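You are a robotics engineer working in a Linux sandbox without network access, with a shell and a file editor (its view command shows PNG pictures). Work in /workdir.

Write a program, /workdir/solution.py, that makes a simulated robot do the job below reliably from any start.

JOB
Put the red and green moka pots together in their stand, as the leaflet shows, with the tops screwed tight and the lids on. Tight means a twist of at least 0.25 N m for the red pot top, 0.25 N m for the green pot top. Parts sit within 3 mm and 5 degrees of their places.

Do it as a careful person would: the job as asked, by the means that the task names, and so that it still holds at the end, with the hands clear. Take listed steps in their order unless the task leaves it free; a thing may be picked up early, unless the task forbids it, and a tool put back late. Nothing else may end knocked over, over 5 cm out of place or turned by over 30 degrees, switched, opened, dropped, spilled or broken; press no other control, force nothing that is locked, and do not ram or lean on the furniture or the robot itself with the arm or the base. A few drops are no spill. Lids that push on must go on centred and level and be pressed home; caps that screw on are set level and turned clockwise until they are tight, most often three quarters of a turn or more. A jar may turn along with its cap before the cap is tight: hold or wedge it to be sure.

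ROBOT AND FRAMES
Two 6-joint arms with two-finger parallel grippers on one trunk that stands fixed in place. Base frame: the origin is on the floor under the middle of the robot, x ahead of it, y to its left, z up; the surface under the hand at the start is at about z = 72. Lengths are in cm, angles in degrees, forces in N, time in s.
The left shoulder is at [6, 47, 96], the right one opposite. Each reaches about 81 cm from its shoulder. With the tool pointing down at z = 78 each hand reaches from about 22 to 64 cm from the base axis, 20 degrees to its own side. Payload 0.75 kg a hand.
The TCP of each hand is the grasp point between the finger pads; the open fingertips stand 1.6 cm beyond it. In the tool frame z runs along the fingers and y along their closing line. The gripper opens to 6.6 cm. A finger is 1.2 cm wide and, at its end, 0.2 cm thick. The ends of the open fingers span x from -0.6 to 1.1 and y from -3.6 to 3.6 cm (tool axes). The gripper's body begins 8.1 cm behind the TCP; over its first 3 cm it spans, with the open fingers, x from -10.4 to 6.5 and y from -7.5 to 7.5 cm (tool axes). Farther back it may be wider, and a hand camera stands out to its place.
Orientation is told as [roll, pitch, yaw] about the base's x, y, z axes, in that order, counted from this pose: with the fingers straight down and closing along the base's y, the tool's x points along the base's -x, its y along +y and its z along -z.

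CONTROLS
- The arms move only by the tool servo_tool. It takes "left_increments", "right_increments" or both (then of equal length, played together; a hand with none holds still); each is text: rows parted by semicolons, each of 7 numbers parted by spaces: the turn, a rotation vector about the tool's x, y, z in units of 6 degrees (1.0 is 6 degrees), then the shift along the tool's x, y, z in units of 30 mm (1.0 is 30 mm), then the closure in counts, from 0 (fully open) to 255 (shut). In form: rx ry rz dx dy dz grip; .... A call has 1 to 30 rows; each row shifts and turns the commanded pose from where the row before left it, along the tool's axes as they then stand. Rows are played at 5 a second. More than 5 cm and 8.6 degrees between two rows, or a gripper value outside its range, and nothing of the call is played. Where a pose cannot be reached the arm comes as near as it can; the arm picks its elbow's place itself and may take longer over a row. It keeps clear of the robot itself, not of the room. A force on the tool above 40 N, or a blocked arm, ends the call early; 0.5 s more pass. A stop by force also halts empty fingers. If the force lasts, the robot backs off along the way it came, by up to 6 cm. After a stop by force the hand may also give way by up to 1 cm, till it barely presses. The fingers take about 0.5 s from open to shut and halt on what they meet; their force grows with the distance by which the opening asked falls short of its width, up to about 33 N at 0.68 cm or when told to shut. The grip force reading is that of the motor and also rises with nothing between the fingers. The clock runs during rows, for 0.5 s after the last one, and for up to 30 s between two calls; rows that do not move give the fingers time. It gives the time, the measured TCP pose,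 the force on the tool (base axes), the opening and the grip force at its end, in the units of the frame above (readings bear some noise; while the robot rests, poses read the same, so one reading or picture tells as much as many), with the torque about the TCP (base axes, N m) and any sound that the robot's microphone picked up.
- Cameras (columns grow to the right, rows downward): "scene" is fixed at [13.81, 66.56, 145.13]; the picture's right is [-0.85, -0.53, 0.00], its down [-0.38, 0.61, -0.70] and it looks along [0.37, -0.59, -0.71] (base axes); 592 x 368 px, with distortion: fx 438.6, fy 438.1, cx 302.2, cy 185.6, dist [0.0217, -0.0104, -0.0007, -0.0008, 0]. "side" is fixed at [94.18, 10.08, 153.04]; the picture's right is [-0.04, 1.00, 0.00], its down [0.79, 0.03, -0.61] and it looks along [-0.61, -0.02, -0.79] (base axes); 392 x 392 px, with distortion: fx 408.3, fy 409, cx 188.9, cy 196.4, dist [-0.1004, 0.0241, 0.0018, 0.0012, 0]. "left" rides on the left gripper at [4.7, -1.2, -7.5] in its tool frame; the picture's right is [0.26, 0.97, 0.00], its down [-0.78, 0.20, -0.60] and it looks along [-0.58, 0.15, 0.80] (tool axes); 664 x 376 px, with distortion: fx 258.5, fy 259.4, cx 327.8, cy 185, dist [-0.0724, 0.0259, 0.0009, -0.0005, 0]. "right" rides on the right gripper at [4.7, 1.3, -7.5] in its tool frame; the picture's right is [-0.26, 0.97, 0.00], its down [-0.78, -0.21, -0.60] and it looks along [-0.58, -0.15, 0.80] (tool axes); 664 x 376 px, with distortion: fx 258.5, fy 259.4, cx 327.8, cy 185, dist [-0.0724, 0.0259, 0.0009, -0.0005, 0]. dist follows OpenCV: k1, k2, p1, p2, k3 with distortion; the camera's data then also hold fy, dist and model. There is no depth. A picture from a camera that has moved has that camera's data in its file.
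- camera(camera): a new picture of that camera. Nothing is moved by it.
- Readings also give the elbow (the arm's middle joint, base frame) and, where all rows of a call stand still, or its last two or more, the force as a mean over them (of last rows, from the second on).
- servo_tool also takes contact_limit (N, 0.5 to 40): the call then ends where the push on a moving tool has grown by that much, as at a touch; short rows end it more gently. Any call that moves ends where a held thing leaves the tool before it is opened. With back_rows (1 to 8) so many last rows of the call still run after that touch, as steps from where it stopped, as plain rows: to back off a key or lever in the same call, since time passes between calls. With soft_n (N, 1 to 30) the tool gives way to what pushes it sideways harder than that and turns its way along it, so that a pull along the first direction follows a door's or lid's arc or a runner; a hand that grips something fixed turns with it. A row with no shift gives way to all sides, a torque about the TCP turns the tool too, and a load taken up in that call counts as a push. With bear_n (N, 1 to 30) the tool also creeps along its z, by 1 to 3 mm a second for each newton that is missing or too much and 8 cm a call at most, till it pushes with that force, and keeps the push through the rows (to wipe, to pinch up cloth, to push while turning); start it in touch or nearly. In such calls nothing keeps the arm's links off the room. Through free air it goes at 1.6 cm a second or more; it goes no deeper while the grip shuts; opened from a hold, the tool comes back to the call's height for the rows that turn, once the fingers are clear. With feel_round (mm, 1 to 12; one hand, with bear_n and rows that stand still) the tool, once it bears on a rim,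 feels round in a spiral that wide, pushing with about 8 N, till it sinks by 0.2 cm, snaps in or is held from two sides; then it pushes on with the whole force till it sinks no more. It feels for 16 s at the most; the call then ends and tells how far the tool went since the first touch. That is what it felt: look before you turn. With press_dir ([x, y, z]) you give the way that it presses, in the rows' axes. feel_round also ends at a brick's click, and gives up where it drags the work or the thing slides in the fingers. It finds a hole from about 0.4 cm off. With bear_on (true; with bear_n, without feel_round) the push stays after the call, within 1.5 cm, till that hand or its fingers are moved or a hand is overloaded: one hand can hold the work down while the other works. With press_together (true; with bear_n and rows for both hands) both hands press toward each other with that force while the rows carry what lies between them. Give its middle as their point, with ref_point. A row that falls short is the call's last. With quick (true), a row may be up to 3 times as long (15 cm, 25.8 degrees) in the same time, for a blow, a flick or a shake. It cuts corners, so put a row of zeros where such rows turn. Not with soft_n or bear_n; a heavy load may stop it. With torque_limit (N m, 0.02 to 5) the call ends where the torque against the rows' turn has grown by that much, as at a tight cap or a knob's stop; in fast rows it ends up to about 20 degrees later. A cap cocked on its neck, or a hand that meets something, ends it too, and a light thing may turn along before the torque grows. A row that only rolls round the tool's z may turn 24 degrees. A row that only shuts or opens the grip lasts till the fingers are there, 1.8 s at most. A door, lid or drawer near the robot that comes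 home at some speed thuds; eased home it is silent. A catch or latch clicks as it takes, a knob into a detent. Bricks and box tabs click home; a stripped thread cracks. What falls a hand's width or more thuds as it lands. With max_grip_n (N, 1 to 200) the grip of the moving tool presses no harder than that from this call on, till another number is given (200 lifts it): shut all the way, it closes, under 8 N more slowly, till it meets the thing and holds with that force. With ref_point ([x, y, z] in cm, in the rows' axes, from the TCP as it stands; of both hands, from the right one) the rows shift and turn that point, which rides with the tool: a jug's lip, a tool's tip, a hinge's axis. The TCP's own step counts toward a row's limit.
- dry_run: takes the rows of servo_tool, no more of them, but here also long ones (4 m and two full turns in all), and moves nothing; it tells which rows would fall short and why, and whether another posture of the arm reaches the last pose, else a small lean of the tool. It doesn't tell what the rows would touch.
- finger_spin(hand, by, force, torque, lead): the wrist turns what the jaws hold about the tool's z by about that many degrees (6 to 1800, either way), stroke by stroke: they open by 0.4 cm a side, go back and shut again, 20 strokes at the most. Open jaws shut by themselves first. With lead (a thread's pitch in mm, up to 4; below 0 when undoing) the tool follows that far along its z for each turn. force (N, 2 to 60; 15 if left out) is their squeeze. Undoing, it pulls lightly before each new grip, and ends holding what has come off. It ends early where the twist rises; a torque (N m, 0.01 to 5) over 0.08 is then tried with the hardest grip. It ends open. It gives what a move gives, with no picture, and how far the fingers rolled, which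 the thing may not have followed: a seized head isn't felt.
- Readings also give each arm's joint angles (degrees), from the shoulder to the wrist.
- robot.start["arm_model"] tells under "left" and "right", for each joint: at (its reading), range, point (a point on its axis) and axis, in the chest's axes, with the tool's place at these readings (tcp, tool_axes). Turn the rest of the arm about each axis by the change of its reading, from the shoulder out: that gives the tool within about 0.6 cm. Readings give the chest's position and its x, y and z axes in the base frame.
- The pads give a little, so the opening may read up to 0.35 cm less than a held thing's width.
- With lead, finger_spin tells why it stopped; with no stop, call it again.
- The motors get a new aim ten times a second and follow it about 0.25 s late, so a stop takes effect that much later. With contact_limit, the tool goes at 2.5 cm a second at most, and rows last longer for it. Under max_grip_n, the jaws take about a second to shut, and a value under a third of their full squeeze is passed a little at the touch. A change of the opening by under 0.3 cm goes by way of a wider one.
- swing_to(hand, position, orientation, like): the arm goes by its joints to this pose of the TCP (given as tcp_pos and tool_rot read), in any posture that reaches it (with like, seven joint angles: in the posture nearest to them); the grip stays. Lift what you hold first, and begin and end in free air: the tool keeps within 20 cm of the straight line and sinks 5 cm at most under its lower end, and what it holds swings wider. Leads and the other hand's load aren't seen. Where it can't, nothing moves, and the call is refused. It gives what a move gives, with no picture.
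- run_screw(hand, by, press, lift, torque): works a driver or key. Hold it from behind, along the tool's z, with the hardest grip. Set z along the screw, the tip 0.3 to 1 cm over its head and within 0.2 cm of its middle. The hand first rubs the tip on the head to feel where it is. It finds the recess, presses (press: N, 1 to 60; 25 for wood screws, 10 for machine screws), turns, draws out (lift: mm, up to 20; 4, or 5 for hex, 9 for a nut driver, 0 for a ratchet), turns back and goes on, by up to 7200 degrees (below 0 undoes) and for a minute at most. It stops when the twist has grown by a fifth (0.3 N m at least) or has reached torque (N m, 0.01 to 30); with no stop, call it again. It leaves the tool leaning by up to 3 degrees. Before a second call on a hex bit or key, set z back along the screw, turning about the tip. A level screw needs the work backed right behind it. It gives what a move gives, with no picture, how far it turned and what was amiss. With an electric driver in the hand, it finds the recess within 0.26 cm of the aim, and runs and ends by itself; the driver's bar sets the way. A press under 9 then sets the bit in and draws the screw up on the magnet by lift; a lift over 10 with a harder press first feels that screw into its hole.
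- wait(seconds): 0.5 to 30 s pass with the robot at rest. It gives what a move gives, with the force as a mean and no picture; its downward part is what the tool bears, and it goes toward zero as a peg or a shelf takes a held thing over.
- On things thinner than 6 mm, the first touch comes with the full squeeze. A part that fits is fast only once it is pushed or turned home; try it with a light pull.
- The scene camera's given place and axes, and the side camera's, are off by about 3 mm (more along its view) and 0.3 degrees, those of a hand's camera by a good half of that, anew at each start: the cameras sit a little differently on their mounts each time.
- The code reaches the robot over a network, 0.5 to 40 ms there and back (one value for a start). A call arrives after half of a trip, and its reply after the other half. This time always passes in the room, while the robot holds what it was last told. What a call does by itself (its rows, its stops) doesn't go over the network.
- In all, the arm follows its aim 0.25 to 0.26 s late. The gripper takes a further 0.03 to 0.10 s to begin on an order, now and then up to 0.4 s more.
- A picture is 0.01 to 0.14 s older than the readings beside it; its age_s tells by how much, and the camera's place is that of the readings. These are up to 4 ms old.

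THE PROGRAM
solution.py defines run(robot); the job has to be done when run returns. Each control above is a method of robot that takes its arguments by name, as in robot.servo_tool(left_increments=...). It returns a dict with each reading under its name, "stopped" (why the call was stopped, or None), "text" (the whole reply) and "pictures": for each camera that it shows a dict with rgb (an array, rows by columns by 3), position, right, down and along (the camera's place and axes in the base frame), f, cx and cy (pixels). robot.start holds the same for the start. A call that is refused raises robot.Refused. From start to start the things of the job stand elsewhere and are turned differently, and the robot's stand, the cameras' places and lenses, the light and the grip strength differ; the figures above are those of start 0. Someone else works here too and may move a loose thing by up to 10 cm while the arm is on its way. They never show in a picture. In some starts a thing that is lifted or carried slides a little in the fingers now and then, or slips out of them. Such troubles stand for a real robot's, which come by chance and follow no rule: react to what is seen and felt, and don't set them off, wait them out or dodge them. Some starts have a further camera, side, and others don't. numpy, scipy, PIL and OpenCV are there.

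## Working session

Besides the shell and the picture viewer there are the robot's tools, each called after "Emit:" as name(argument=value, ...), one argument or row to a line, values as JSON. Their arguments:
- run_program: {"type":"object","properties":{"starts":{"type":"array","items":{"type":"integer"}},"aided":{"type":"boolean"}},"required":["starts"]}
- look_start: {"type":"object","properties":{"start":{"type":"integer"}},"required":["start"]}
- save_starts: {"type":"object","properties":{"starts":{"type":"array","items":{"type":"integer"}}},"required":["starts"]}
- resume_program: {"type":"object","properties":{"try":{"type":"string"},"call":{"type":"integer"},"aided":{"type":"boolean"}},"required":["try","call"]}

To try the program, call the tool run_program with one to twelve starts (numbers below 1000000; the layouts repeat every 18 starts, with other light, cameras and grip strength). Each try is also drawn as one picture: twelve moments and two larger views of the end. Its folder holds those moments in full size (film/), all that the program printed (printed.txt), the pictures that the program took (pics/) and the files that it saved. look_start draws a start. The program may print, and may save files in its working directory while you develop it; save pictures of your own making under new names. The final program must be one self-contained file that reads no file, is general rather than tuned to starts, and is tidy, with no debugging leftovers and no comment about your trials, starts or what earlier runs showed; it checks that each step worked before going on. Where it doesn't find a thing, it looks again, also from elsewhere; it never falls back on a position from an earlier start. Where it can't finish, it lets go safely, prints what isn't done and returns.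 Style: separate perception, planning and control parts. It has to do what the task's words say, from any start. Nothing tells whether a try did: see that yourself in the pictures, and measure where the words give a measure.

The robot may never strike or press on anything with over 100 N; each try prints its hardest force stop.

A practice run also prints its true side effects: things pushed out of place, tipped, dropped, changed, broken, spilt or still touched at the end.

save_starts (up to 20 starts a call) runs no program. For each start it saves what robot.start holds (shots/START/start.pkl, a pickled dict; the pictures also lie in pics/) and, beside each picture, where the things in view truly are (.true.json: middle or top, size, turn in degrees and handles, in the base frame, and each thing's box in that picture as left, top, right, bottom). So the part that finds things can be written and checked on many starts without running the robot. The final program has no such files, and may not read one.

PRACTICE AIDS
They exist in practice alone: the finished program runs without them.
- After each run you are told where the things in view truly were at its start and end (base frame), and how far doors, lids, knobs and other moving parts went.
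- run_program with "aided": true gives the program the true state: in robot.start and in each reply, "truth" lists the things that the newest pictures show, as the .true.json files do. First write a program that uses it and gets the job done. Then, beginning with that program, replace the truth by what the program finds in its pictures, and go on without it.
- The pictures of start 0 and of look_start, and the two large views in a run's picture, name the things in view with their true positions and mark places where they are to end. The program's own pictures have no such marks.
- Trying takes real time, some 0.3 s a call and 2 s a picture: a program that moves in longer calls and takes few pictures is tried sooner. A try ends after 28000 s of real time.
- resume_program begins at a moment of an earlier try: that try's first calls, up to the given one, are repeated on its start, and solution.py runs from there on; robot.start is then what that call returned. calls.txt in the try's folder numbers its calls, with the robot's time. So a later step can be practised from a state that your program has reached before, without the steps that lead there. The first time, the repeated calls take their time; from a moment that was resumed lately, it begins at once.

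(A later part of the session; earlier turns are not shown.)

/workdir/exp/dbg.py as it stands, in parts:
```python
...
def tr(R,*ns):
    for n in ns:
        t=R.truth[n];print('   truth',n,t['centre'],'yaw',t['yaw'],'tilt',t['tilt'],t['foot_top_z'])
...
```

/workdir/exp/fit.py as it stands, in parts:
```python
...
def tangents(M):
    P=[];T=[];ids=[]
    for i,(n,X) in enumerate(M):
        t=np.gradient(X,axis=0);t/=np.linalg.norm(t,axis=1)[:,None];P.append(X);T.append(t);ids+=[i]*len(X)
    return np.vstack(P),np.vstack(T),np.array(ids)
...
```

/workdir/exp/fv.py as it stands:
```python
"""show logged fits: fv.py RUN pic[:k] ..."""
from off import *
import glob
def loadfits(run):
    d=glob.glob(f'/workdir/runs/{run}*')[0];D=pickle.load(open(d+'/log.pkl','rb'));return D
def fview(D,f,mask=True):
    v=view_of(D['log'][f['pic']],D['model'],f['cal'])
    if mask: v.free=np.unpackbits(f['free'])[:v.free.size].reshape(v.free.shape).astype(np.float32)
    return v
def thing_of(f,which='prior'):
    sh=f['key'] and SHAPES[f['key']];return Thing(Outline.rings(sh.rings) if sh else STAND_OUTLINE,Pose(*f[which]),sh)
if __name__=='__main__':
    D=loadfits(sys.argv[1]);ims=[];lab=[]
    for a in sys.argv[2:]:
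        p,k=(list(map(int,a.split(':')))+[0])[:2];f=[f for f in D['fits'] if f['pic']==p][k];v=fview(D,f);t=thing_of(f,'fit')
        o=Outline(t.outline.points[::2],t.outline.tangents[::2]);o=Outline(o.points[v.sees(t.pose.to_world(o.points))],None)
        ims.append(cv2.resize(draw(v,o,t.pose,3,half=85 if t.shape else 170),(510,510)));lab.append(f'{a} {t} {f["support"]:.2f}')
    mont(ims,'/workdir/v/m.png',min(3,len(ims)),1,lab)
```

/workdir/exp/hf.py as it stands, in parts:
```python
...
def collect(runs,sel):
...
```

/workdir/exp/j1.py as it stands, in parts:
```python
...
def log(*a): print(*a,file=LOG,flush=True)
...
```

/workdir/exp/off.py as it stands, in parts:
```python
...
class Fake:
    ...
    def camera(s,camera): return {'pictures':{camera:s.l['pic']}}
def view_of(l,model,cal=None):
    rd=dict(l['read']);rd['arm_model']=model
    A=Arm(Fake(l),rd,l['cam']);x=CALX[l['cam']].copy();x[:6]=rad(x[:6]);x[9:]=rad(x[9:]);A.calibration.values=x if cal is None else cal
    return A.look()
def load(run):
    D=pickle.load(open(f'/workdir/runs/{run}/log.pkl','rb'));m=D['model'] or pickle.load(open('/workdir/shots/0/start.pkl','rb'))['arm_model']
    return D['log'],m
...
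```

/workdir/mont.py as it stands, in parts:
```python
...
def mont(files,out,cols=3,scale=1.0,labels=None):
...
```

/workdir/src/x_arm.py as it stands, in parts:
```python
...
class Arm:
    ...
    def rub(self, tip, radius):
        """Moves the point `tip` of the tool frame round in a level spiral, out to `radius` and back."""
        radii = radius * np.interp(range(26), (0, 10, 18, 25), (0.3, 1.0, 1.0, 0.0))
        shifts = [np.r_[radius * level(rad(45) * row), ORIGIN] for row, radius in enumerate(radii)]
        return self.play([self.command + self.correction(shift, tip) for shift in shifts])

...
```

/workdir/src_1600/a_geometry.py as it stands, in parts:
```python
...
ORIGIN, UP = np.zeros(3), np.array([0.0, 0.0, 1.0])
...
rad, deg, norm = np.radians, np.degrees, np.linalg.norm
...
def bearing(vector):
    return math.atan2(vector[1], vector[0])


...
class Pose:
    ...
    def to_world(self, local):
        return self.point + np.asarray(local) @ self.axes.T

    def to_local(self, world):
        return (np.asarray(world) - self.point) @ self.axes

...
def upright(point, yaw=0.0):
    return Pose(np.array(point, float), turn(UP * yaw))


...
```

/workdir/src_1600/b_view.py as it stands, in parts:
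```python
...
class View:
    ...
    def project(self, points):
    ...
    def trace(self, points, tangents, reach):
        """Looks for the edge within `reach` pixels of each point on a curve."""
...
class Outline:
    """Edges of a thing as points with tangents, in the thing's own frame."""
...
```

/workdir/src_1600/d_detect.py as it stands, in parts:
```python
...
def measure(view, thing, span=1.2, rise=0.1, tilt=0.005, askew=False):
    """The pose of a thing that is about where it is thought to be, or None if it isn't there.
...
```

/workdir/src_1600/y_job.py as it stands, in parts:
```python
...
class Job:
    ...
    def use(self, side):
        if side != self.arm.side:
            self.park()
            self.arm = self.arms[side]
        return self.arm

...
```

```bash
cd /workdir; cat > exp/rubst.py <<'E'
import re,sys,glob,collections
C=collections.defaultdict(list)
for d in sorted(glob.glob(f'/workdir/runs/{sys.argv[1]}*')):
    for l in open(d+'/rub.txt'):
        w=l.split();t=int(w[w.index('tilt')+1])
        C[w[0],w[w.index('r')+1],w[w.index('off')+1]].append(t<=1)
        if t>1 or 'ok True' not in l or int(w[w.index('under')+1])>1: print(d[-3:],l.strip())
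for k in sorted(C): print(k,sum(C[k]),'/',len(C[k]))
E
python3 exp/rubst.py 039
```

```text
140 gasket large pic 45 off 0.18 dir 323 r 0.00 gaps 0.37 0.37 0.23 lean 5 true tilt 6 rel 0.22 under 0 boiler 0 stand 0.0 ok False mt 4.6
140 gasket small pic 61 off 0.18 dir  69 r 0.40 gaps 0.43 0.26 0.19 lean 1 true tilt 7 rel 0.30 under 0 boiler 0 stand 0.0 ok False mt 6.0
140 gasket small pic 77 off 0.30 dir 303 r 0.40 gaps 0.53 0.50 0.50 lean 3 true tilt 8 rel 0.32 under 0 boiler 0 stand 0.0 ok False mt 5.1
140 gasket small pic 81 off 0.18 dir  42 r 0.00 gaps 0.46 0.46 0.42 lean 10 true tilt 7 rel 0.32 under 0 boiler 0 stand 0.1 ok False mt 6.0
140 gasket small pic 85 off 0.00 dir 157 r 0.40 gaps 0.36 0.09 0.09 lean 5 true tilt 6 rel 0.14 under 0 boiler 0 stand 0.1 ok True mt 4.3
140 gasket small pic 89 off 0.00 dir  68 r 0.40 gaps 0.50 0.33 0.31 lean 5 true tilt 6 rel 0.22 under 0 boiler 0 stand 0.0 ok False mt 5.0
143 gasket large pic 45 off 0.30 dir 179 r 0.40 gaps 0.31 0.15 0.15 lean 1 true tilt 6 rel 0.28 under 0 boiler 0 stand 0.0 ok True mt 2.7
143 gasket large pic 49 off 0.18 dir 294 r 0.25 gaps 0.35 0.25 0.14 lean 5 true tilt 5 rel 0.22 under 0 boiler 0 stand 0.0 ok False mt 4.0
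143 gasket large pic 53 off 0.00 dir 338 r 0.25 gaps 0.21 0.05 0.00 lean 6 true tilt 3 rel 0.22 under 0 boiler 0 stand 0.1 ok True mt 3.0
143 gasket small pic 61 off 0.18 dir 165 r 0.25 gaps 0.27 -0.05 -0.14 lean 4 true tilt 8 rel 0.32 under 0 boiler 0 stand 0.0 ok False mt 4.7
143 gasket small pic 65 off 0.30 dir 186 r 0.40 gaps 0.18 0.18 0.17 lean 8 true tilt 7 rel 0.20 under 0 boiler 0 stand 0.0 ok True mt 3.8
143 gasket small pic 69 off 0.30 dir 133 r 0.40 gaps 0.33 -0.01 -0.05 lean 1 true tilt 7 rel 0.22 under 0 boiler 0 stand 0.0 ok False mt 4.7
143 gasket small pic 81 off 0.30 dir 106 r 0.00 gaps 0.27 0.27 0.26 lean 4 true tilt 13 rel 0.64 under 0 boiler 0 stand 0.0 ok False mt 8.1
143 plate large pic 89 off 0.30 dir 351 r 0.25 gaps 0.09 0.03 0.03 lean 2 true tilt 3 rel 0.22 under 0 boiler 0 stand 0.0 ok True mt 1.7
143 plate large pic 93 off 0.30 dir 139 r 0.40 gaps 0.28 0.27 0.27 lean 6 true tilt 7 rel 0.41 under 0 boiler 0 stand 0.0 ok False mt 0.4
143 plate large pic 97 off 0.18 dir 305 r 0.25 gaps 0.03 -0.23 -0.26 lean 1 true tilt 2 rel 0.14 under 0 boiler 0 stand 0.0 ok True mt 0.5
143 plate small pic 105 off 0.30 dir  33 r 0.40 gaps 0.23 0.09 0.04 lean 19 true tilt 8 rel 0.36 under 0 boiler 0 stand 0.0 ok True mt 4.0
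143 plate small pic 109 off 0.18 dir 228 r 0.25 gaps 0.09 -0.03 -0.02 lean 4 true tilt 2 rel 0.10 under 0 boiler 0 stand 0.0 ok True mt 1.2
143 plate small pic 113 off 0.30 dir 256 r 0.40 gaps 0.06 -0.26 -0.27 lean 2 true tilt 3 rel 0.22 under 0 boiler 0 stand 0.0 ok True mt 0.7
143 plate small pic 121 off 0.30 dir  30 r 0.25 gaps 0.33 0.18 0.18 lean 10 true tilt 11 rel 0.60 under 0 boiler 0 stand 0.0 ok True mt 0.8
143 plate small pic 125 off 0.30 dir 332 r 0.25 gaps -0.05 -0.20 -0.20 lean 9 true tilt 7 rel 0.30 under 0 boiler 0 stand 0.1 ok False mt 1.3
144 gasket large pic 45 off 0.30 dir  25 r 0.25 gaps 0.38 0.21 0.20 lean 1 true tilt 7 rel 0.40 under 0 boiler 0 stand 0.0 ok False mt 4.5
144 gasket large pic 49 off 0.30 dir 130 r 0.25 gaps 0.55 0.55 0.47 lean 8 true tilt 6 rel 0.22 under 0 boiler 0 stand 0.0 ok True mt 3.8
144 gasket small pic 61 off 0.30 dir 323 r 0.40 gaps 0.55 0.51 0.28 lean 1 true tilt 7 rel 0.30 under 0 boiler 0 stand 0.0 ok False mt 5.7
144 gasket small pic 65 off 0.18 dir   2 r 0.25 gaps 0.42 0.29 0.27 lean 11 true tilt 8 rel 0.36 under 0 boiler 0 stand 0.0 ok False mt 6.0
144 gasket small pic 69 off 0.18 dir 167 r 0.25 gaps 0.30 0.27 0.25 lean 6 true tilt 3 rel 0.10 under 0 boiler 0 stand 0.1 ok True mt 1.5
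144 gasket small pic 77 off 0.30 dir  50 r 0.00 gaps 0.44 0.44 0.34 lean 3 true tilt 26 rel 1.20 under 0 boiler 0 stand 0.0 ok None mt -1.0
152 gasket large pic 45 off 0.18 dir  13 r 0.00 gaps 0.20 0.20 0.17 lean 0 true tilt 6 rel 0.32 under 0 boiler 0 stand 0.0 ok False mt 5.8
152 gasket large pic 49 off 0.30 dir  82 r 0.25 gaps 0.45 0.36 0.36 lean 7 true tilt 7 rel 0.42 under 0 boiler 0 stand 0.0 ok False mt 6.7
152 gasket large pic 53 off 0.30 dir 260 r 0.00 gaps 0.43 0.43 0.39 lean 6 true tilt 5 rel 0.14 under 0 boiler 0 stand 0.0 ok True mt 4.5
152 gasket small pic 65 off 0.18 dir   3 r 0.40 gaps 0.30 0.16 0.14 lean 4 true tilt 8 rel 0.41 under 0 boiler 0 stand 0.0 ok False mt 6.1
152 plate large pic 101 off 0.00 dir 132 r 0.40 gaps 0.54 0.53 0.52 lean 0 true tilt 10 rel 0.36 under 6 boiler 0 stand 0.0 ok True mt 1.9
152 plate large pic 105 off 0.00 dir 275 r 0.25 gaps -0.05 -0.07 -0.08 lean 1 true tilt 3 rel 0.20 under 0 boiler 0 stand 0.0 ok True mt 1.4
152 plate small pic 117 off 0.30 dir 271 r 0.40 gaps 0.24 0.19 0.19 lean 6 true tilt 5 rel 0.36 under 6 boiler 0 stand 0.0 ok True mt 2.6
152 plate small pic 121 off 0.00 dir 184 r 0.25 gaps -0.00 -0.18 -0.18 lean 6 true tilt 5 rel 0.30 under 0 boiler 0 stand 0.1 ok True mt 2.9
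152 plate small pic 129 off 0.00 dir 169 r 0.25 gaps -0.06 -0.19 -0.28 lean 5 true tilt 2 rel 0.14 under 0 boiler 0 stand 0.0 ok True mt 1.1
152 plate small pic 133 off 0.18 dir 217 r 0.40 gaps 0.16 0.13 0.13 lean 5 true tilt 3 rel 0.10 under 0 boiler 0 stand 0.1 ok True mt 2.6
152 plate small pic 137 off 0.00 dir 197 r 0.25 gaps -0.03 -0.04 -0.05 lean 6 true tilt 4 rel 0.22 under 0 boiler 0 stand 0.0 ok True mt 1.9
153 gasket large pic 62 off 0.30 dir 262 r 0.25 gaps 0.46 0.37 0.37 lean 1 true tilt 9 rel 0.54 under 0 boiler 0 stand 0.1 ok False mt 5.2
153 gasket small pic 74 off 0.30 dir 232 r 0.25 gaps 0.51 0.37 0.26 lean 5 true tilt 7 rel 0.22 under 0 boiler 0 stand 0.1 ok True mt 4.3
153 gasket small pic 90 off 0.18 dir 102 r 0.40 gaps 0.57 0.47 0.46 lean 6 true tilt 7 rel 0.30 under 0 boiler 0 stand 0.1 ok False mt 5.8
153 gasket small pic 94 off 0.30 dir 277 r 0.40 gaps 0.56 0.36 0.15 lean 8 true tilt 9 rel 0.51 under 0 boiler 0 stand 0.0 ok False mt 5.7
153 plate large pic 106 off 0.00 dir 276 r 0.25 gaps 0.64 0.60 0.57 lean 1 true tilt 10 rel 0.36 under 6 boiler 0 stand 0.1 ok True mt 1.6
153 plate small pic 118 off 0.30 dir  88 r 0.00 gaps 0.34 0.34 0.28 lean 32 true tilt 10 rel 0.45 under 0 boiler 0 stand 0.0 ok False mt 7.1
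153 plate small pic 122 off 0.30 dir 195 r 0.25 gaps 0.04 -0.01 -0.01 lean 7 true tilt 4 rel 0.20 under 0 boiler 0 stand 0.0 ok True mt 1.6
153 plate small pic 130 off 0.18 dir 185 r 0.40 gaps 0.23 0.19 0.17 lean 4 true tilt 4 rel 0.22 under 0 boiler 0 stand 0.0 ok True mt 0.9
155 gasket large pic 43 off 0.30 dir 162 r 0.40 gaps 0.55 0.23 0.23 lean 2 true tilt 6 rel 0.30 under 0 boiler 0 stand 0.0 ok True mt 2.2
155 gasket large pic 51 off 0.18 dir  59 r 0.40 gaps 0.49 0.36 0.34 lean 3 true tilt 6 rel 0.30 under 0 boiler 0 stand 0.0 ok False mt 5.9
155 gasket small pic 59 off 0.18 dir  99 r 0.25 gaps 0.45 0.30 0.23 lean 1 true tilt 5 rel 0.14 under 0 boiler 0 stand 0.1 ok True mt 4.4
155 gasket small pic 67 off 0.30 dir 331 r 0.40 gaps 0.37 0.21 0.21 lean 1 true tilt 8 rel 0.28 under 0 boiler 0 stand 0.0 ok True mt 1.2
155 gasket small pic 71 off 0.18 dir 242 r 0.25 gaps 0.33 0.30 0.30 lean 1 true tilt 5 rel 0.14 under 0 boiler 0 stand 0.0 ok True mt 1.9
155 gasket small pic 79 off 0.30 dir 123 r 0.00 gaps 0.55 0.55 0.55 lean 1 true tilt 7 rel 0.36 under 0 boiler 0 stand 0.0 ok False mt 5.7
155 gasket small pic 83 off 0.00 dir 267 r 0.25 gaps 0.43 0.43 0.43 lean 8 true tilt 3 rel 0.14 under 0 boiler 0 stand 0.0 ok True mt 2.7
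155 plate large pic 91 off 0.30 dir 341 r 0.40 gaps 0.11 0.04 0.03 lean 1 true tilt 6 rel 0.28 under 0 boiler 0 stand 0.0 ok True mt 2.0
155 plate large pic 95 off 0.30 dir  18 r 0.25 gaps -0.02 -0.07 -0.07 lean 1 true tilt 5 rel 0.32 under 0 boiler 0 stand 0.0 ok False mt 2.3
155 plate small pic 107 off 0.30 dir  45 r 0.25 gaps 0.24 0.18 0.16 lean 27 true tilt 3 rel 0.30 under 0 boiler 0 stand 0.0 ok True mt 3.6
155 plate small pic 115 off 0.30 dir 120 r 0.25 gaps 0.30 0.30 0.30 lean 1 true tilt 8 rel 0.30 under 0 boiler 0 stand 0.1 ok True mt 1.4
155 plate small pic 119 off 0.18 dir  70 r 0.40 gaps 0.22 0.22 0.20 lean 7 true tilt 2 rel 0.14 under 0 boiler 0 stand 0.1 ok True mt 1.2
155 plate small pic 131 off 0.00 dir 325 r 0.40 gaps 0.57 0.59 0.59 lean 0 true tilt 21 rel 0.50 under 11 boiler 0 stand 0.0 ok True mt 1.0
156 gasket large pic 49 off 0.30 dir  71 r 0.40 gaps 0.44 0.37 0.37 lean 1 true tilt 6 rel 0.32 under 0 boiler 0 stand 0.0 ok False mt 6.0
156 gasket large pic 57 off 0.18 dir 133 r 0.40 gaps 0.41 0.28 0.28 lean 1 true tilt 5 rel 0.22 under 0 boiler 0 stand 0.0 ok False mt 5.3
156 gasket large pic 61 off 0.00 dir 308 r 0.25 gaps 0.27 0.18 0.07 lean 5 true tilt 3 rel 0.22 under 0 boiler 0 stand 0.0 ok True mt 3.5
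156 gasket small pic 77 off 0.00 dir 277 r 0.25 gaps 0.55 0.27 0.27 lean 6 true tilt 11 rel 0.51 under 0 boiler 0 stand 0.0 ok True mt 3.0
156 gasket small pic 81 off 0.18 dir  74 r 0.00 gaps 0.50 0.50 0.39 lean 15 true tilt 7 rel 0.32 under 0 boiler 0 stand 0.0 ok True mt 1.9
156 gasket small pic 85 off 0.18 dir 140 r 0.40 gaps 0.30 -0.00 -0.01 lean 10 true tilt 7 rel 0.22 under 0 boiler 0 stand 0.0 ok False mt 5.4
156 gasket small pic 89 off 0.30 dir 169 r 0.00 gaps 0.58 0.58 0.55 lean 3 true tilt 8 rel 0.28 under 0 boiler 0 stand 0.0 ok False mt 7.4
156 plate large pic 97 off 0.30 dir 231 r 0.40 gaps 0.20 0.18 0.18 lean 1 true tilt 4 rel 0.22 under 0 boiler 0 stand 0.1 ok True mt 2.8
156 plate large pic 105 off 0.18 dir 248 r 0.40 gaps 0.16 0.12 0.12 lean 1 true tilt 5 rel 0.40 under 5 boiler 0 stand 0.1 ok True mt 1.1
156 plate small pic 121 off 0.18 dir 323 r 0.25 gaps 0.24 0.17 0.13 lean 2 true tilt 8 rel 0.76 under 0 boiler 0 stand 0.0 ok False mt 2.5
156 plate small pic 125 off 0.18 dir 139 r 0.00 gaps 0.28 0.28 0.21 lean 8 true tilt 9 rel 0.54 under 0 boiler 0 stand 0.0 ok False mt 2.5
159 gasket small pic 67 off 0.18 dir 319 r 0.00 gaps 0.31 0.31 0.24 lean 1 true tilt 5 rel 0.20 under 0 boiler 0 stand 0.0 ok True mt 3.1
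159 gasket small pic 71 off 0.30 dir 234 r 0.40 gaps 0.46 0.26 0.26 lean 7 true tilt 5 rel 0.22 under 0 boiler 0 stand 0.0 ok False mt 5.0
159 gasket small pic 75 off 0.18 dir  40 r 0.40 gaps 0.42 0.30 0.30 lean 2 true tilt 7 rel 0.30 under 0 boiler 0 stand 0.0 ok False mt 5.4
159 plate large pic 95 off 0.30 dir 234 r 0.40 gaps 0.13 0.04 0.04 lean 1 true tilt 4 rel 0.14 under 0 boiler 0 stand 0.0 ok True mt 1.0
159 plate small pic 111 off 0.18 dir 193 r 0.00 gaps 0.04 0.04 0.04 lean 1 true tilt 4 rel 0.14 under 0 boiler 0 stand 0.0 ok True mt 1.8
159 plate small pic 119 off 0.30 dir 162 r 0.00 gaps 0.14 0.14 0.14 lean 2 true tilt 6 rel 0.32 under 0 boiler 0 stand 0.0 ok True mt 1.9
160 gasket large pic 43 off 0.30 dir  87 r 0.00 gaps 0.38 0.38 0.38 lean 1 true tilt 8 rel 0.42 under 0 boiler 0 stand 0.0 ok False mt 6.5
160 gasket large pic 47 off 0.30 dir 122 r 0.40 gaps 0.83 0.79 0.79 lean 7 true tilt 9 rel 0.54 under 0 boiler 0 stand 0.0 ok False mt 7.9
160 gasket small pic 59 off 0.30 dir  71 r 0.40 gaps 0.40 0.37 0.37 lean 1 true tilt 10 rel 0.32 under 0 boiler 0 stand 0.0 ok False mt 8.2
160 gasket small pic 63 off 0.30 dir 170 r 0.25 gaps 0.25 0.18 0.18 lean 10 true tilt 7 rel 0.22 under 0 boiler 0 stand 0.0 ok True mt 4.2
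160 gasket small pic 67 off 0.18 dir 266 r 0.40 gaps 0.63 0.49 0.49 lean 5 true tilt 6 rel 0.20 under 0 boiler 0 stand 0.0 ok True mt 2.4
160 gasket small pic 75 off 0.18 dir 104 r 0.40 gaps 0.57 0.54 0.54 lean 1 true tilt 90 rel 3.00 under 0 boiler 0 stand 0.0 ok False mt 1.5
161 gasket large pic 49 off 0.30 dir  80 r 0.40 gaps 0.39 0.30 0.30 lean 1 true tilt 9 rel 0.63 under 0 boiler 0 stand 0.0 ok False mt 8.9
161 gasket large pic 53 off 0.30 dir   6 r 0.25 gaps 0.19 -0.01 -0.01 lean 10 true tilt 9 rel 0.58 under 0 boiler 0 stand 0.1 ok False mt 8.4
('gasket', '0.00', '0.00') 4 / 4
('gasket', '0.00', '0.18') 1 / 6
('gasket', '0.00', '0.30') 1 / 7
('gasket', '0.25', '0.00') 16 / 20
('gasket', '0.25', '0.18') 8 / 14
('gasket', '0.25', '0.30') 1 / 8
('gasket', '0.40', '0.00') 11 / 13
('gasket', '0.40', '0.18') 5 / 14
('gasket', '0.40', '0.30') 3 / 16
('plate', '0.00', '0.00') 1 / 1
('plate', '0.00', '0.18') 4 / 6
('plate', '0.00', '0.30') 1 / 3
('plate', '0.25', '0.00') 11 / 16
('plate', '0.25', '0.18') 6 / 9
('plate', '0.25', '0.30') 2 / 9
('plate', '0.40', '0.00') 18 / 20
('plate', '0.40', '0.18') 4 / 8
('plate', '0.40', '0.30') 1 / 8
```

```bash
cd /workdir && cp src_1600/x_arm.py src/x_arm.py; cat exp/off.py; cd exp; cat > mkck.py <<'E'
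"""collect the views after letting go of gaskets and plates"""
from fv import *
import gc
out=[]
for d in sorted(glob.glob('/workdir/runs/03[136789]_*')):
    try: D=pickle.load(open(d+'/log.pkl','rb'))
    except Exception: continue
    for i,f in enumerate(D['fits']):
        if f['key'] and f['key'][0] in('gasket','plate') and (f['who']=='let_go' and f['who2']=='put_in_place' or f['who']=='measure_base'):
            e=D['log'][f['pic']];k,s=f['key'];T=e['truth']
            out.append(dict(run=d[-12:],f=f,e=dict(e,truth=None),model=D['model'],t=T[s+(' filter plate' if k=='plate' else ' gasket')],g=T[s+' gasket'],b=T[s+' boiler']))
    del D;gc.collect()
pickle.dump(out,open('/workdir/ck.pkl','wb'));print(len(out))
E
python3 mkck.py; ls -la ../ck.pkl; sed -n 1,60p ../src/d_detect.py; grep -n "def as_seated" -A14 ../src/d_detect.py
```

```text
"""offline: load the core + a log, rebuild views"""
import sys,pickle
sys.path.insert(0,'/workdir')
from mont import mont
exec(''.join(open('/workdir/'+f).read() for f in open('/workdir/src/ORDER').read().split()+['exp/dbg.py']))
class Fake:
    def __init__(s,l): s.l=l
    def camera(s,camera): return {'pictures':{camera:s.l['pic']}}
def view_of(l,model,cal=None):
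    rd=dict(l['read']);rd['arm_model']=model
    A=Arm(Fake(l),rd,l['cam']);x=CALX[l['cam']].copy();x[:6]=rad(x[:6]);x[9:]=rad(x[9:]);A.calibration.values=x if cal is None else cal
    return A.look()
def load(run):
    D=pickle.load(open(f'/workdir/runs/{run}/log.pkl','rb'));m=D['model'] or pickle.load(open('/workdir/shots/0/start.pkl','rb'))['arm_model']
    return D['log'],m
def draw(v,outl,pose,scale=3,crop=None,half=110):
    im=cv2.resize(v.rgb[:,:,::-1],None,fx=scale,fy=scale,interpolation=cv2.INTER_CUBIC)
    px=v.project(pose.to_world(outl.points))
    for p in px: cv2.circle(im,tuple(((p+.5)*scale-.5).round().astype(int)),1,(0,255,0),-1)
    c=(px.mean(0) if crop is None else np.array(crop))*scale
    im=cv2.copyMakeBorder(im,*[half*scale]*4,cv2.BORDER_CONSTANT);c=c.astype(int)
    return im[c[1]:c[1]+2*half*scale,c[0]:c[0]+2*half*scale]

NAMES={('boiler','large'):'large boiler',('boiler','small'):'small boiler',('funnel','large'):'large filled funnel',('funnel','small'):'small filled funnel',('gasket','large'):'large gasket',('gasket','small'):'small gasket',('plate','large'):'large filter plate',('plate','small'):'small filter plate',('top','large'):'red pot top',('top','small'):'green pot top',('lid','large'):'red pot lid',('lid','small'):'green pot lid'}
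def foot(T,key):
    t=T[NAMES[key]];c=at_height(t['centre'],t['foot_top_z'][0])
    return c+1.6*level(rad(t['yaw'])) if key[0]=='top' else c
589
-rw-r--r-- 1 agent agent 461098256 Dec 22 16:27 ../ck.pkl
# ======================================================================================
# Perception: finding the things
# ======================================================================================

BOARD_HEIGHT = 73.2  # about; it is measured
RESTING_HEIGHTS = (0.0, -1.2, POCKET_FLOOR, STAND_SIZE[2])  # over the board: it, the table, a pocket, the stand
LEAST_SUPPORT, GOOD_SUPPORT = 0.42, 0.7  # share of an outline that must, and that should lie on edges
BOARD_OUTLINE = Outline.rectangle(*BOARD_SIZE, 0.0, 1.0)
STAND_OUTLINE = sum((Outline.rings([(radius, STAND_SIZE[2])]).shifted([along, 0, 0])
                     for along, radius in POCKETS.values()), Outline.rectangle(*STAND_SIZE, 0.3))

# Blueness, greenness and lightness, counted from the board's.
BOARD_TINT, WOOD, COFFEE = (0.0, 0.0, 0.0), (-0.5, -0.02, -0.05), (-0.75, -0.03, -0.15)
WHITE, DARK_METAL = (-0.2, 0.0, 0.27), (-0.2, 0.01, -0.3)
PAINT = {"large": (-0.75, -0.21, -0.1), "small": (-0.09, 0.21, -0.1)}
SHADED_PAINT = {"large": (-0.47, -0.11, -0.6), "small": (-0.18, 0.09, -0.6)}


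def patches(shape):
    """What a part looks like from above: inner radius, outer radius, height and tint of its patches."""
    return {"boiler": [(0.0, 1.3, shape.height, DARK_METAL)],
            "funnel": [(0.0, 1.3, shape.rings[0][1], COFFEE)],
            "gasket": [(shape.radius - 0.5, shape.radius - 0.2, 0.8, WHITE), (0.0, 0.9, 0.55, BOARD_TINT)],
            "plate": [(0.7, 1.3, 0.15, WHITE)],
            "top": [(0.8, 2.0, shape.height, SHADED_PAINT[shape.size])],
            "lid": [(1.2, 2.2, 0.8, PAINT[shape.size])]}[shape.kind]


@dataclass(eq=False)
class Thing:
    outline: Outline
    pose: Pose          # of its foot; a top's x axis points along its handle
    shape: Shape = None

    def __str__(self):
        return str(self.shape or "stand")

    @property
    def middle(self):
        """The middle of a part's upper rim."""
        return self.pose.to_world([0.0, 0.0, self.shape.rings[0][1]])

    @property
    def fallen(self):
        return bool(self.shape and self.shape.profile) and self.pose.axes[2, 2] < math.cos(rad(12))


def tints(tone):
    red, green, blue = np.moveaxis(np.log(tone + 0.05), -1, 0)
    return np.stack([blue - red, green - (red + blue) / 2, (red + green + blue) / 3], -1)


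def likeness(tint, wanted):
    """From 1 for the wanted tint down to 0 for a very different one."""
    spread = np.array([0.07, 0.04, 0.35]) + [0.2, 0.25, 0.0] * np.abs(wanted)
    return 1 / (1 + (((tint - wanted) / spread) ** 2).sum(-1) / 4)


def board_points(board, margin):
    """A grid of points on the board, up to `margin` from its edges."""
261:def as_seated(view, part):
262-    """A seated part with the edges that show it best. A plate, white on white, shows by the gasket round it."""
263-    if part.shape.kind != "plate":
264-        return part
265-    upper, lower = (Outline.rings([(part.shape.radius + 0.4, z)]) for z in (0.18, -0.6))
266-    facing = ((part.pose.to_local(view.camera.point) - lower.points) * lower.points)[:, :2].sum(1) > 0
267-    return replace(part, outline=upper + Outline(lower.points[facing], lower.tangents[facing]))
268-
269-
270-def measure(view, thing, span=1.2, rise=0.1, tilt=0.005, askew=False):
271-    """The pose of a thing that is about where it is thought to be, or None if it isn't there.
272-
273-    It may be `span` to the side, about `rise` higher or lower, and tilted by about `tilt`. With
274-    `askew` it may also have swung in the fingers, or hang by one side on the rim of the part under it.
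275-    """
```

```bash
cd /workdir/exp; cat > ck.py <<'E'
from fv import *
CK=pickle.load(open('/workdir/ck.pkl','rb'))
def cview(c):
    v=view_of(c['e'],c['model'],c['f']['cal']);v.free=np.unpackbits(c['f']['free'])[:v.free.size].reshape(v.free.shape).astype(np.float32);return v
def cases(kind,who='let_go'): return [c for c in CK if c['f']['key'][0]==kind and c['f']['who']==who]
def crop(c,things=(),h=60,S=3):
    v=cview(c);p=v.project(thing_of(c['f'],'fit').middle).astype(int)
    im=cv2.resize(np.pad(v.rgb,((h,h),(h,h),(0,0)))[p[1]:p[1]+2*h,p[0]:p[0]+2*h,::-1],None,fx=S,fy=S,interpolation=cv2.INTER_CUBIC)
    for (o,pose),col in zip(things,((0,200,0),(0,0,255),(255,0,0))):
        for q in v.project(pose.to_world(o.points[::2])): cv2.circle(im,tuple(((q-p+h+.5)*S-.5).round().astype(int)),1,col,-1)
    return im
E
cat > ck1.py <<'E'
from ck import *
C=cases('gasket');rows=[(c['t']['tilt'],deg(thing_of(c['f'],'fit').pose.tilt),c) for c in C]
print('flat',np.sort([m for t,m,c in rows if t<=1])[-40:].round(1),sum(t<=1 for t,m,c in rows))
print('cocked',[(t,round(m,1)) for t,m,c in sorted(rows,key=lambda r:r[1]) if t>1])
sel=[r for r in sorted(rows,key=lambda r:r[1]) if r[0]>1][:12]+[r for r in sorted(rows,key=lambda r:-r[1]) if r[0]<=1][:4]
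mont([crop(c,[(thing_of(c['f']).outline,thing_of(c['f'],'fit').pose)]) for t,m,c in sel],'/workdir/v/m.png',4,1,['%s t%d m%.1f s%.2f'%(c['run'][-3:],t,m,c['f']['support']) for t,m,c in sel])
E
python3 ck1.py
```

```text
flat [0.7 0.7 0.7 0.7 0.7 0.8 0.8 0.8 0.8 0.8 0.9 0.9 0.9 0.9 0.9 1.  1.  1.  1.  1.  1.1 1.1 1.1 1.2 1.3 1.3 1.4 1.5 1.6 1.7 1.8 1.9 2.  2.  2.2 2.3 2.3 2.4 2.9 2.9] 124
cocked [(26, np.float64(0.8)), (2, np.float64(1.0)), (8, np.float64(1.2)), (90, np.float64(1.5)), (3, np.float64(1.5)), (5, np.float64(1.9)), (7, np.float64(1.9)), (6, np.float64(2.2)), (6, np.float64(2.4)), (3, np.float64(2.7)), (6, np.float64(2.7)), (4, np.float64(2.8)), (11, np.float64(3.0)), (3, np.float64(3.0)), (5, np.float64(3.1)), (4, np.float64(3.3)), (4, np.float64(3.5)), (3, np.float64(3.5)), (7, np.float64(3.8)), (6, np.float64(3.8)), (6, np.float64(3.9)), (4, np.float64(4.0)), (5, np.float64(4.0)), (7, np.float64(4.2)), (6, np.float64(4.3)), (7, np.float64(4.3)), (5, np.float64(4.4)), (7, np.float64(4.4)), (5, np.float64(4.5)), (7, np.float64(4.5)), (6, np.float64(4.6)), (6, np.float64(4.6)), (8, np.float64(4.7)), (7, np.float64(4.7)), (5, np.float64(5.0)), (6, np.float64(5.0)), (8, np.float64(5.1)), (9, np.float64(5.2)), (5, np.float64(5.3)), (7, np.float64(5.3)), (7, np.float64(5.4)), (7, np.float64(5.4)), (9, np.float64(5.7)), (7, np.float64(5.7)), (7, np.float64(5.7)), (6, np.float64(5.8)), (7, np.float64(5.8)), (6, np.float64(5.9)), (7, np.float64(6.0)), (8, np.float64(6.0)), (6, np.float64(6.0)), (7, np.float64(6.0)), (8, np.float64(6.1)), (8, np.float64(6.5)), (7, np.float64(6.7)), (8, np.float64(7.4)), (9, np.float64(7.9)), (13, np.float64(8.1)), (10, np.float64(8.2)), (9, np.float64(8.4)), (9, np.float64(8.9))]
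```

View /workdir/v/m.png

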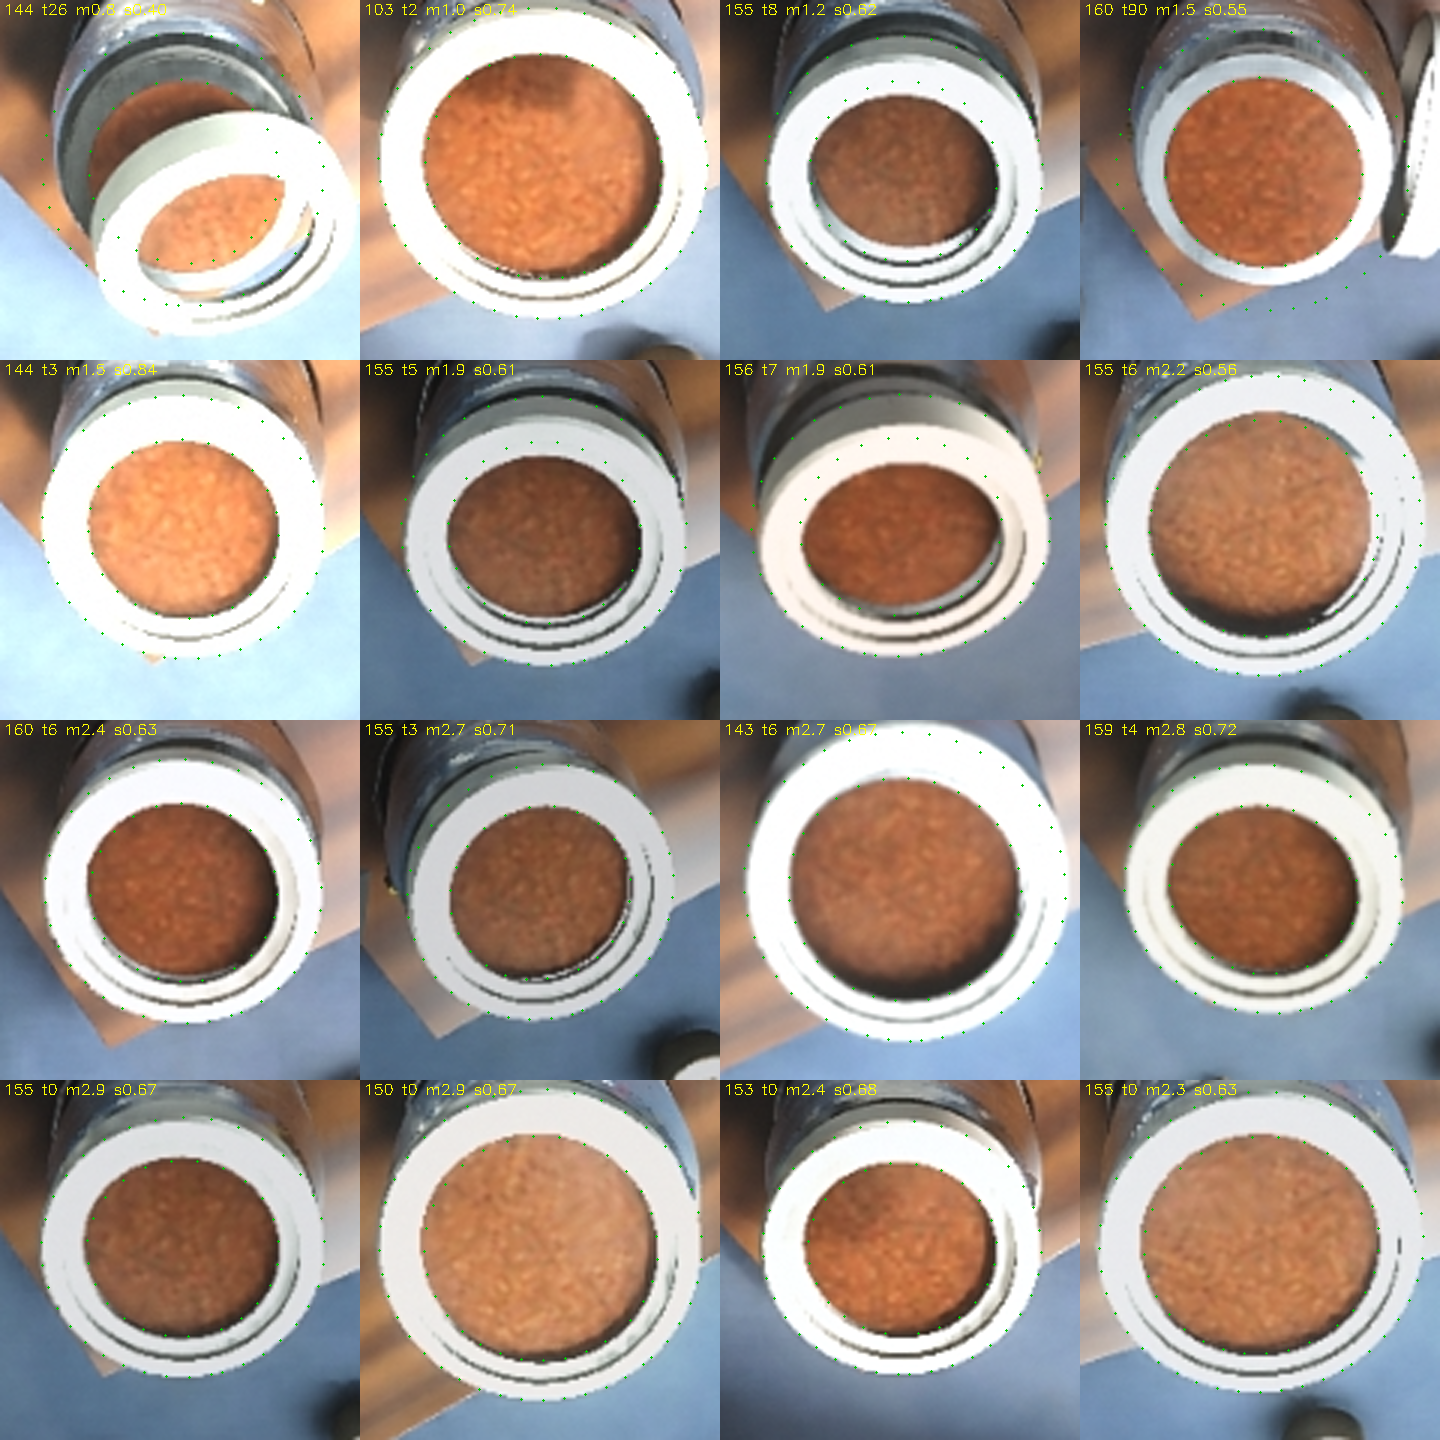

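```bash
cd /workdir/exp; grep -n "Outline.rings\|\.outline" ../src/*.py | cut -c1-170; sed -n 1,50p ../src/e_fallen.py; cat >> ck.py <<'E'
@dataclass
class Walls(Outline):
    drops: np.ndarray=None
    @staticmethod
    def of(walls):
        rings=[Outline.rings([(abs(r),hi)]) for r,lo,hi in walls];all_=sum(rings[1:],rings[0])
        return Walls(all_.points,np.vstack([o.tangents*np.sign(w[0]) for o,w in zip(rings,walls)]),np.concatenate([[w[2]-w[1]]*len(o.points) for o,w in zip(rings,walls)]))
    def shown(s,pose,eye):
        facing=((pose.to_local(eye)-s.points)*np.cross(s.tangents,UP)).sum(1)>0
        return pose.to_world(s.points-np.outer(facing*s.drops,UP)),s.tangents@pose.axes.T
def drawn(o,pose,v): return Outline(pose.to_local(o.shown(pose,v.camera.point)[0]),None),pose
def gwalls(size,a=.25,b=.45,lo=.4,hi=.6):
    n=2.4 if size=='large' else 2.0;return Walls.of([(n+a,0,.8),(-(n-b),lo,hi)])
_fo=fit_outline;ALL=[]
def fit_outline(*a,**k): ALL.append(_fo(*a,**k));return ALL[-1]
import off;off.fit_outline=fit_outline
def mfit(v,t,**k):
    ALL.clear();r=measure(v,t,**k);return next((x for x in ALL if x.pose is r),None) or max(ALL,key=lambda x:x.support)
E
cat > ck2.py <<'E'
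from ck import *
rows=[]
for c in cases('gasket'):
    t=thing_of(c['f']);t.outline=gwalls(t.shape.size);v=cview(c);f=mfit(v,t,rise=.3,tilt=.08,askew=True)
    rows.append((c['t']['tilt'],float(deg(f.pose.tilt)),c,drawn(t.outline,f.pose,v),f.support))
print('flat',np.sort([r[1] for r in rows if r[0]<=1])[-40:].round(1),'support',np.percentile([r[4] for r in rows if r[0]<=1],[0,10,50,90]))
print('cocked',[(r[0],round(r[1],1),round(float(r[4]),2)) for r in sorted(rows,key=lambda r:r[1]) if r[0]>1])
sel=[r for r in sorted(rows,key=lambda r:r[1]) if r[0]>1][:8]+[r for r in sorted(rows,key=lambda r:-r[1]) if r[0]<=1][:4]
mont([crop(r[2],[r[3]]) for r in sel],'/workdir/v/m.png',4,1,['%s t%d m%.1f s%.2f'%(r[2]['run'][-3:],r[0],r[1],r[4]) for r in sel])
E
python3 ck2.py
```

```text
../src/c_calib.py:147:                points = thing.pose.to_world(thing.outline.points)
../src/c_calib.py:150:                trace = view.trace(points, thing.outline.tangents @ thing.pose.axes.T, reach)
../src/d_detect.py:9:STAND_OUTLINE = sum((Outline.rings([(radius, STAND_SIZE[2])]).shifted([along, 0, 0])
../src/d_detect.py:239:            fit = fit_outline(chart.views, Outline.rings(shapes[i].rings), upright(foot),
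../src/d_detect.py:248:            found[shape] = Thing(Outline.rings(shape.rings), upright(foot, yaw), shape)
../src/d_detect.py:256:    fit = fit_outline(views, part.outline, part.pose, [0.2, 0.2, 0.1, 0.01, 0.01, 1e-3], (2, 1.5))
../src/d_detect.py:265:    upper, lower = (Outline.rings([(part.shape.radius + 0.4, z)]) for z in (0.18, -0.6))
../src/d_detect.py:278:        return [fit_outline([view], thing.outline, pose, spread, reaches)
../src/d_detect.py:279:                for pose in [start, *search_outline(view, thing.outline, start, span)]]
../src/e_fallen.py:32:        self.outline = sides[0] + sides[1]
../src/e_fallen.py:33:        self.faces = np.tile([1.0, 0.0, -0.7], (2, len(self.outline.points), 1))  # on either side of each edge
../src/e_fallen.py:36:            outline = Outline.rings([ring], spacing)
../src/e_fallen.py:38:            self.outline, self.faces = self.outline + outline, np.hstack([self.faces, faces])
../src/e_fallen.py:39:        self.groups = np.eye(3)[np.minimum(np.arange(len(self.outline.points)) // len(sides[0].points), 2)]
../src/e_fallen.py:46:        shown = np.any([eyes @ faces.T > (faces * self.outline.points).sum(1) for faces in self.faces], axis=0)
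../src/e_fallen.py:47:        return feet[:, None] + self.outline.points @ frames, self.outline.tangents @ frames, shown
../src/e_fallen.py:125:            view.hide(Outline.rings([(radius, 0.0), (radius, 0.8)]).points + [x, y, board.point[2]])
../src/p_plan.py:55:    points = Outline.rings([(shape.radius, 0.0), (shape.radius, shape.rings[0][1]), (0.8, shape.height)], 0.8).points
../src/p_plan.py:307:        others, bowl = bench.obstacles([part]), Outline.rings([(4.0, 1.5), (8.0, 4.0), (11.0, 6.0)], 2.0).points
../src/p_plan.py:457:        chain, edges = self.chains[side], target.pose.to_world(target.outline.points)
../src/y_job.py:174:        if view.sees(stand.pose.to_world(stand.outline.points)).mean() < 0.12:

# ======================================================================================
# Perception: parts that have fallen over
# ======================================================================================

METAL = (-0.2, 0.0, 0.0)
DIRECTIONS = 12  # that the edges in a picture are sorted into


def sharp_edges(view):
    """For each direction, a picture of how clearly a sharp edge runs across it. Shadows have soft edges."""
    sharp = cv2.GaussianBlur(view.tone, (0, 0), 0.7) - cv2.GaussianBlur(view.tone, (0, 0), 3.0)
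    by_x, by_y = (cv2.Sobel(sharp, -1, *order) for order in ((1, 0), (0, 1)))
    squared, doubled = cv2.cartToPolar((by_x ** 2 - by_y ** 2).sum(2), 2 * (by_x * by_y).sum(2))
    merit = 255 * view.free * squared / (squared + 0.1 ** 2)
    return [np.uint8(merit * (2 * np.cos(doubled - 2 * np.pi * i / DIRECTIONS) - 1).clip(0)) for i in range(DIRECTIONS)]


def hue_marks(view, tint):
    """A picture of where the view shows this hue rather than the board's or the stand's."""
    fits = [likeness(view.tint * [1, 1, 0], np.multiply(hue, [1, 1, 0])) ** 2 for hue in (tint, BOARD_TINT, WOOD)]
    marks = np.float32(fits[0] / (sum(fits) + 0.1))
    return (cv2.blur(marks, (21, 21)) - 0.5 * cv2.blur(marks, (151, 151))).clip(0)


class Contour:
    """The edges that a round part shows to a camera, whichever way it lies: its two sides and its rings."""

    def __init__(self, shape, spacing):
        corners = np.array([(0.0, *corner) for corner in shape.profile])
        sides = [Outline.lines(list(zip(side, side[1:])), spacing * 0.7) for side in (corners, corners * [1, -1, 1])]
        self.outline = sides[0] + sides[1]
        self.faces = np.tile([1.0, 0.0, -0.7], (2, len(self.outline.points), 1))  # on either side of each edge
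        for ring, end, side in [(shape.profile[0], -1, 1), (shape.profile[-2], 0, 1),
                                (shape.rings[0], 1, 1), (shape.rings[1], 1, 0)]:
            outline = Outline.rings([ring], spacing)
            faces = np.broadcast_arrays(UP * end, outline.points * [side, side, 0])
            self.outline, self.faces = self.outline + outline, np.hstack([self.faces, faces])
        self.groups = np.eye(3)[np.minimum(np.arange(len(self.outline.points)) // len(sides[0].points), 2)]

    def facing(self, eye, feet, axes):
        """For rows of feet and axes: the edges' points and tangents, and which of them show from `eye`."""
        across = unit(np.cross(axes, eye - feet))
        frames = np.stack([np.cross(across, axes), across, axes], 1)
        eyes = np.einsum("nij,nj->ni", frames, eye - feet)
        shown = np.any([eyes @ faces.T > (faces * self.outline.points).sum(1) for faces in self.faces], axis=0)
        return feet[:, None] + self.outline.points @ frames, self.outline.tangents @ frames, shown

    def shown(self, pose, eye):
        """The points and tangents that a part in this pose shows to an eye."""
flat [1.3 1.3 1.3 1.4 1.4 1.4 1.4 1.5 1.5 1.5 1.5 1.5 1.5 1.7 1.7 1.7 1.7 1.7 1.7 1.7 1.9 1.9 2.  2.  2.2 2.2 2.2 2.3 2.4 2.4 2.4 2.5 2.5 2.6 2.8 2.8 3.1 3.2 3.3 3.5] support [0.62 0.67 0.72 0.76]
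cocked [(2, 0.3, 0.73), (26, 0.5, 0.48), (3, 0.6, 0.72), (4, 2.7, 0.77), (4, 2.8, 0.74), (3, 3.0, 0.76), (4, 3.0, 0.76), (3, 3.2, 0.79), (6, 3.4, 0.8), (4, 3.4, 0.73), (5, 3.8, 0.77), (5, 3.9, 0.74), (6, 4.1, 0.78), (6, 4.2, 0.76), (6, 4.3, 0.78), (5, 4.4, 0.81), (7, 4.4, 0.57), (3, 4.5, 0.71), (5, 4.5, 0.84), (7, 4.7, 0.77), (6, 4.8, 0.79), (6, 4.8, 0.71), (6, 4.8, 0.79), (6, 4.9, 0.56), (8, 4.9, 0.71), (5, 5.0, 0.67), (6, 5.1, 0.82), (7, 5.2, 0.85), (90, 5.3, 0.56), (8, 5.3, 0.72), (7, 5.4, 0.75), (7, 5.4, 0.77), (6, 5.4, 0.84), (5, 5.4, 0.67), (7, 5.6, 0.75), (5, 5.6, 0.78), (9, 5.6, 0.64), (8, 5.7, 0.73), (7, 5.7, 0.73), (7, 5.7, 0.75), (8, 5.8, 0.7), (7, 5.9, 0.72), (7, 6.0, 0.77), (7, 6.0, 0.81), (6, 6.0, 0.58), (7, 6.4, 0.76), (8, 6.4, 0.81), (6, 6.4, 0.64), (7, 6.5, 0.59), (8, 6.6, 0.81), (9, 6.7, 0.69), (7, 6.8, 0.67), (8, 6.9, 0.79), (9, 6.9, 0.72), (7, 7.1, 0.69), (9, 7.3, 0.62), (7, 7.5, 0.65), (9, 7.8, 0.75), (10, 8.0, 0.69), (11, 10.1, 0.74), (13, 11.0, 0.83)]
```

```bash
cd /workdir/exp; cat > ck3.py <<'E'
from ck import *
import matplotlib;matplotlib.use('Agg');import matplotlib.pyplot as plt
fig,ax=plt.subplots(2,2,figsize=(15,9));T=[]
for c in cases('gasket'):
    if c['t']['tilt']>0: continue
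    t=thing_of(c['f'],'fit');o=gwalls(t.shape.size);v=cview(c)
    f=fit_outline([v],o,upright(t.pose.point),[1,1,.3,.002,.002,1e-3]);P,Tg=o.shown(f.pose,v.camera.point);tr=v.trace(P,Tg,3)
    L=P-f.pose.point;r=norm(L[:,:2],axis=1);a=deg((np.arctan2(L[:,1],L[:,0])-bearing(v.camera.point-f.pose.point)+np.pi)%(2*np.pi)-np.pi)
    dr=tr.offset/(tr.slope[:,:2]*L[:,:2]/r[:,None]).sum(1);ok=tr.strength>.04
    for k,m in enumerate((r>r.mean(),r<r.mean())): ax[k,int(t.shape.size=='small')].plot(a[m&ok],dr[m&ok],'k.',ms=1.5)
for a in ax.ravel(): a.grid();a.set_ylim(-.2,.2)
plt.tight_layout();plt.savefig('/workdir/v/m.png',dpi=80)
E
python3 ck3.py
```

```text
Traceback (most recent call last):
  File "/workdir/exp/ck3.py", line 2, in <module>
    import matplotlib;matplotlib.use('Agg');import matplotlib.pyplot as plt
    ^^^^^^^^^^^^^^^^^
ModuleNotFoundError: No module named 'matplotlib'
```

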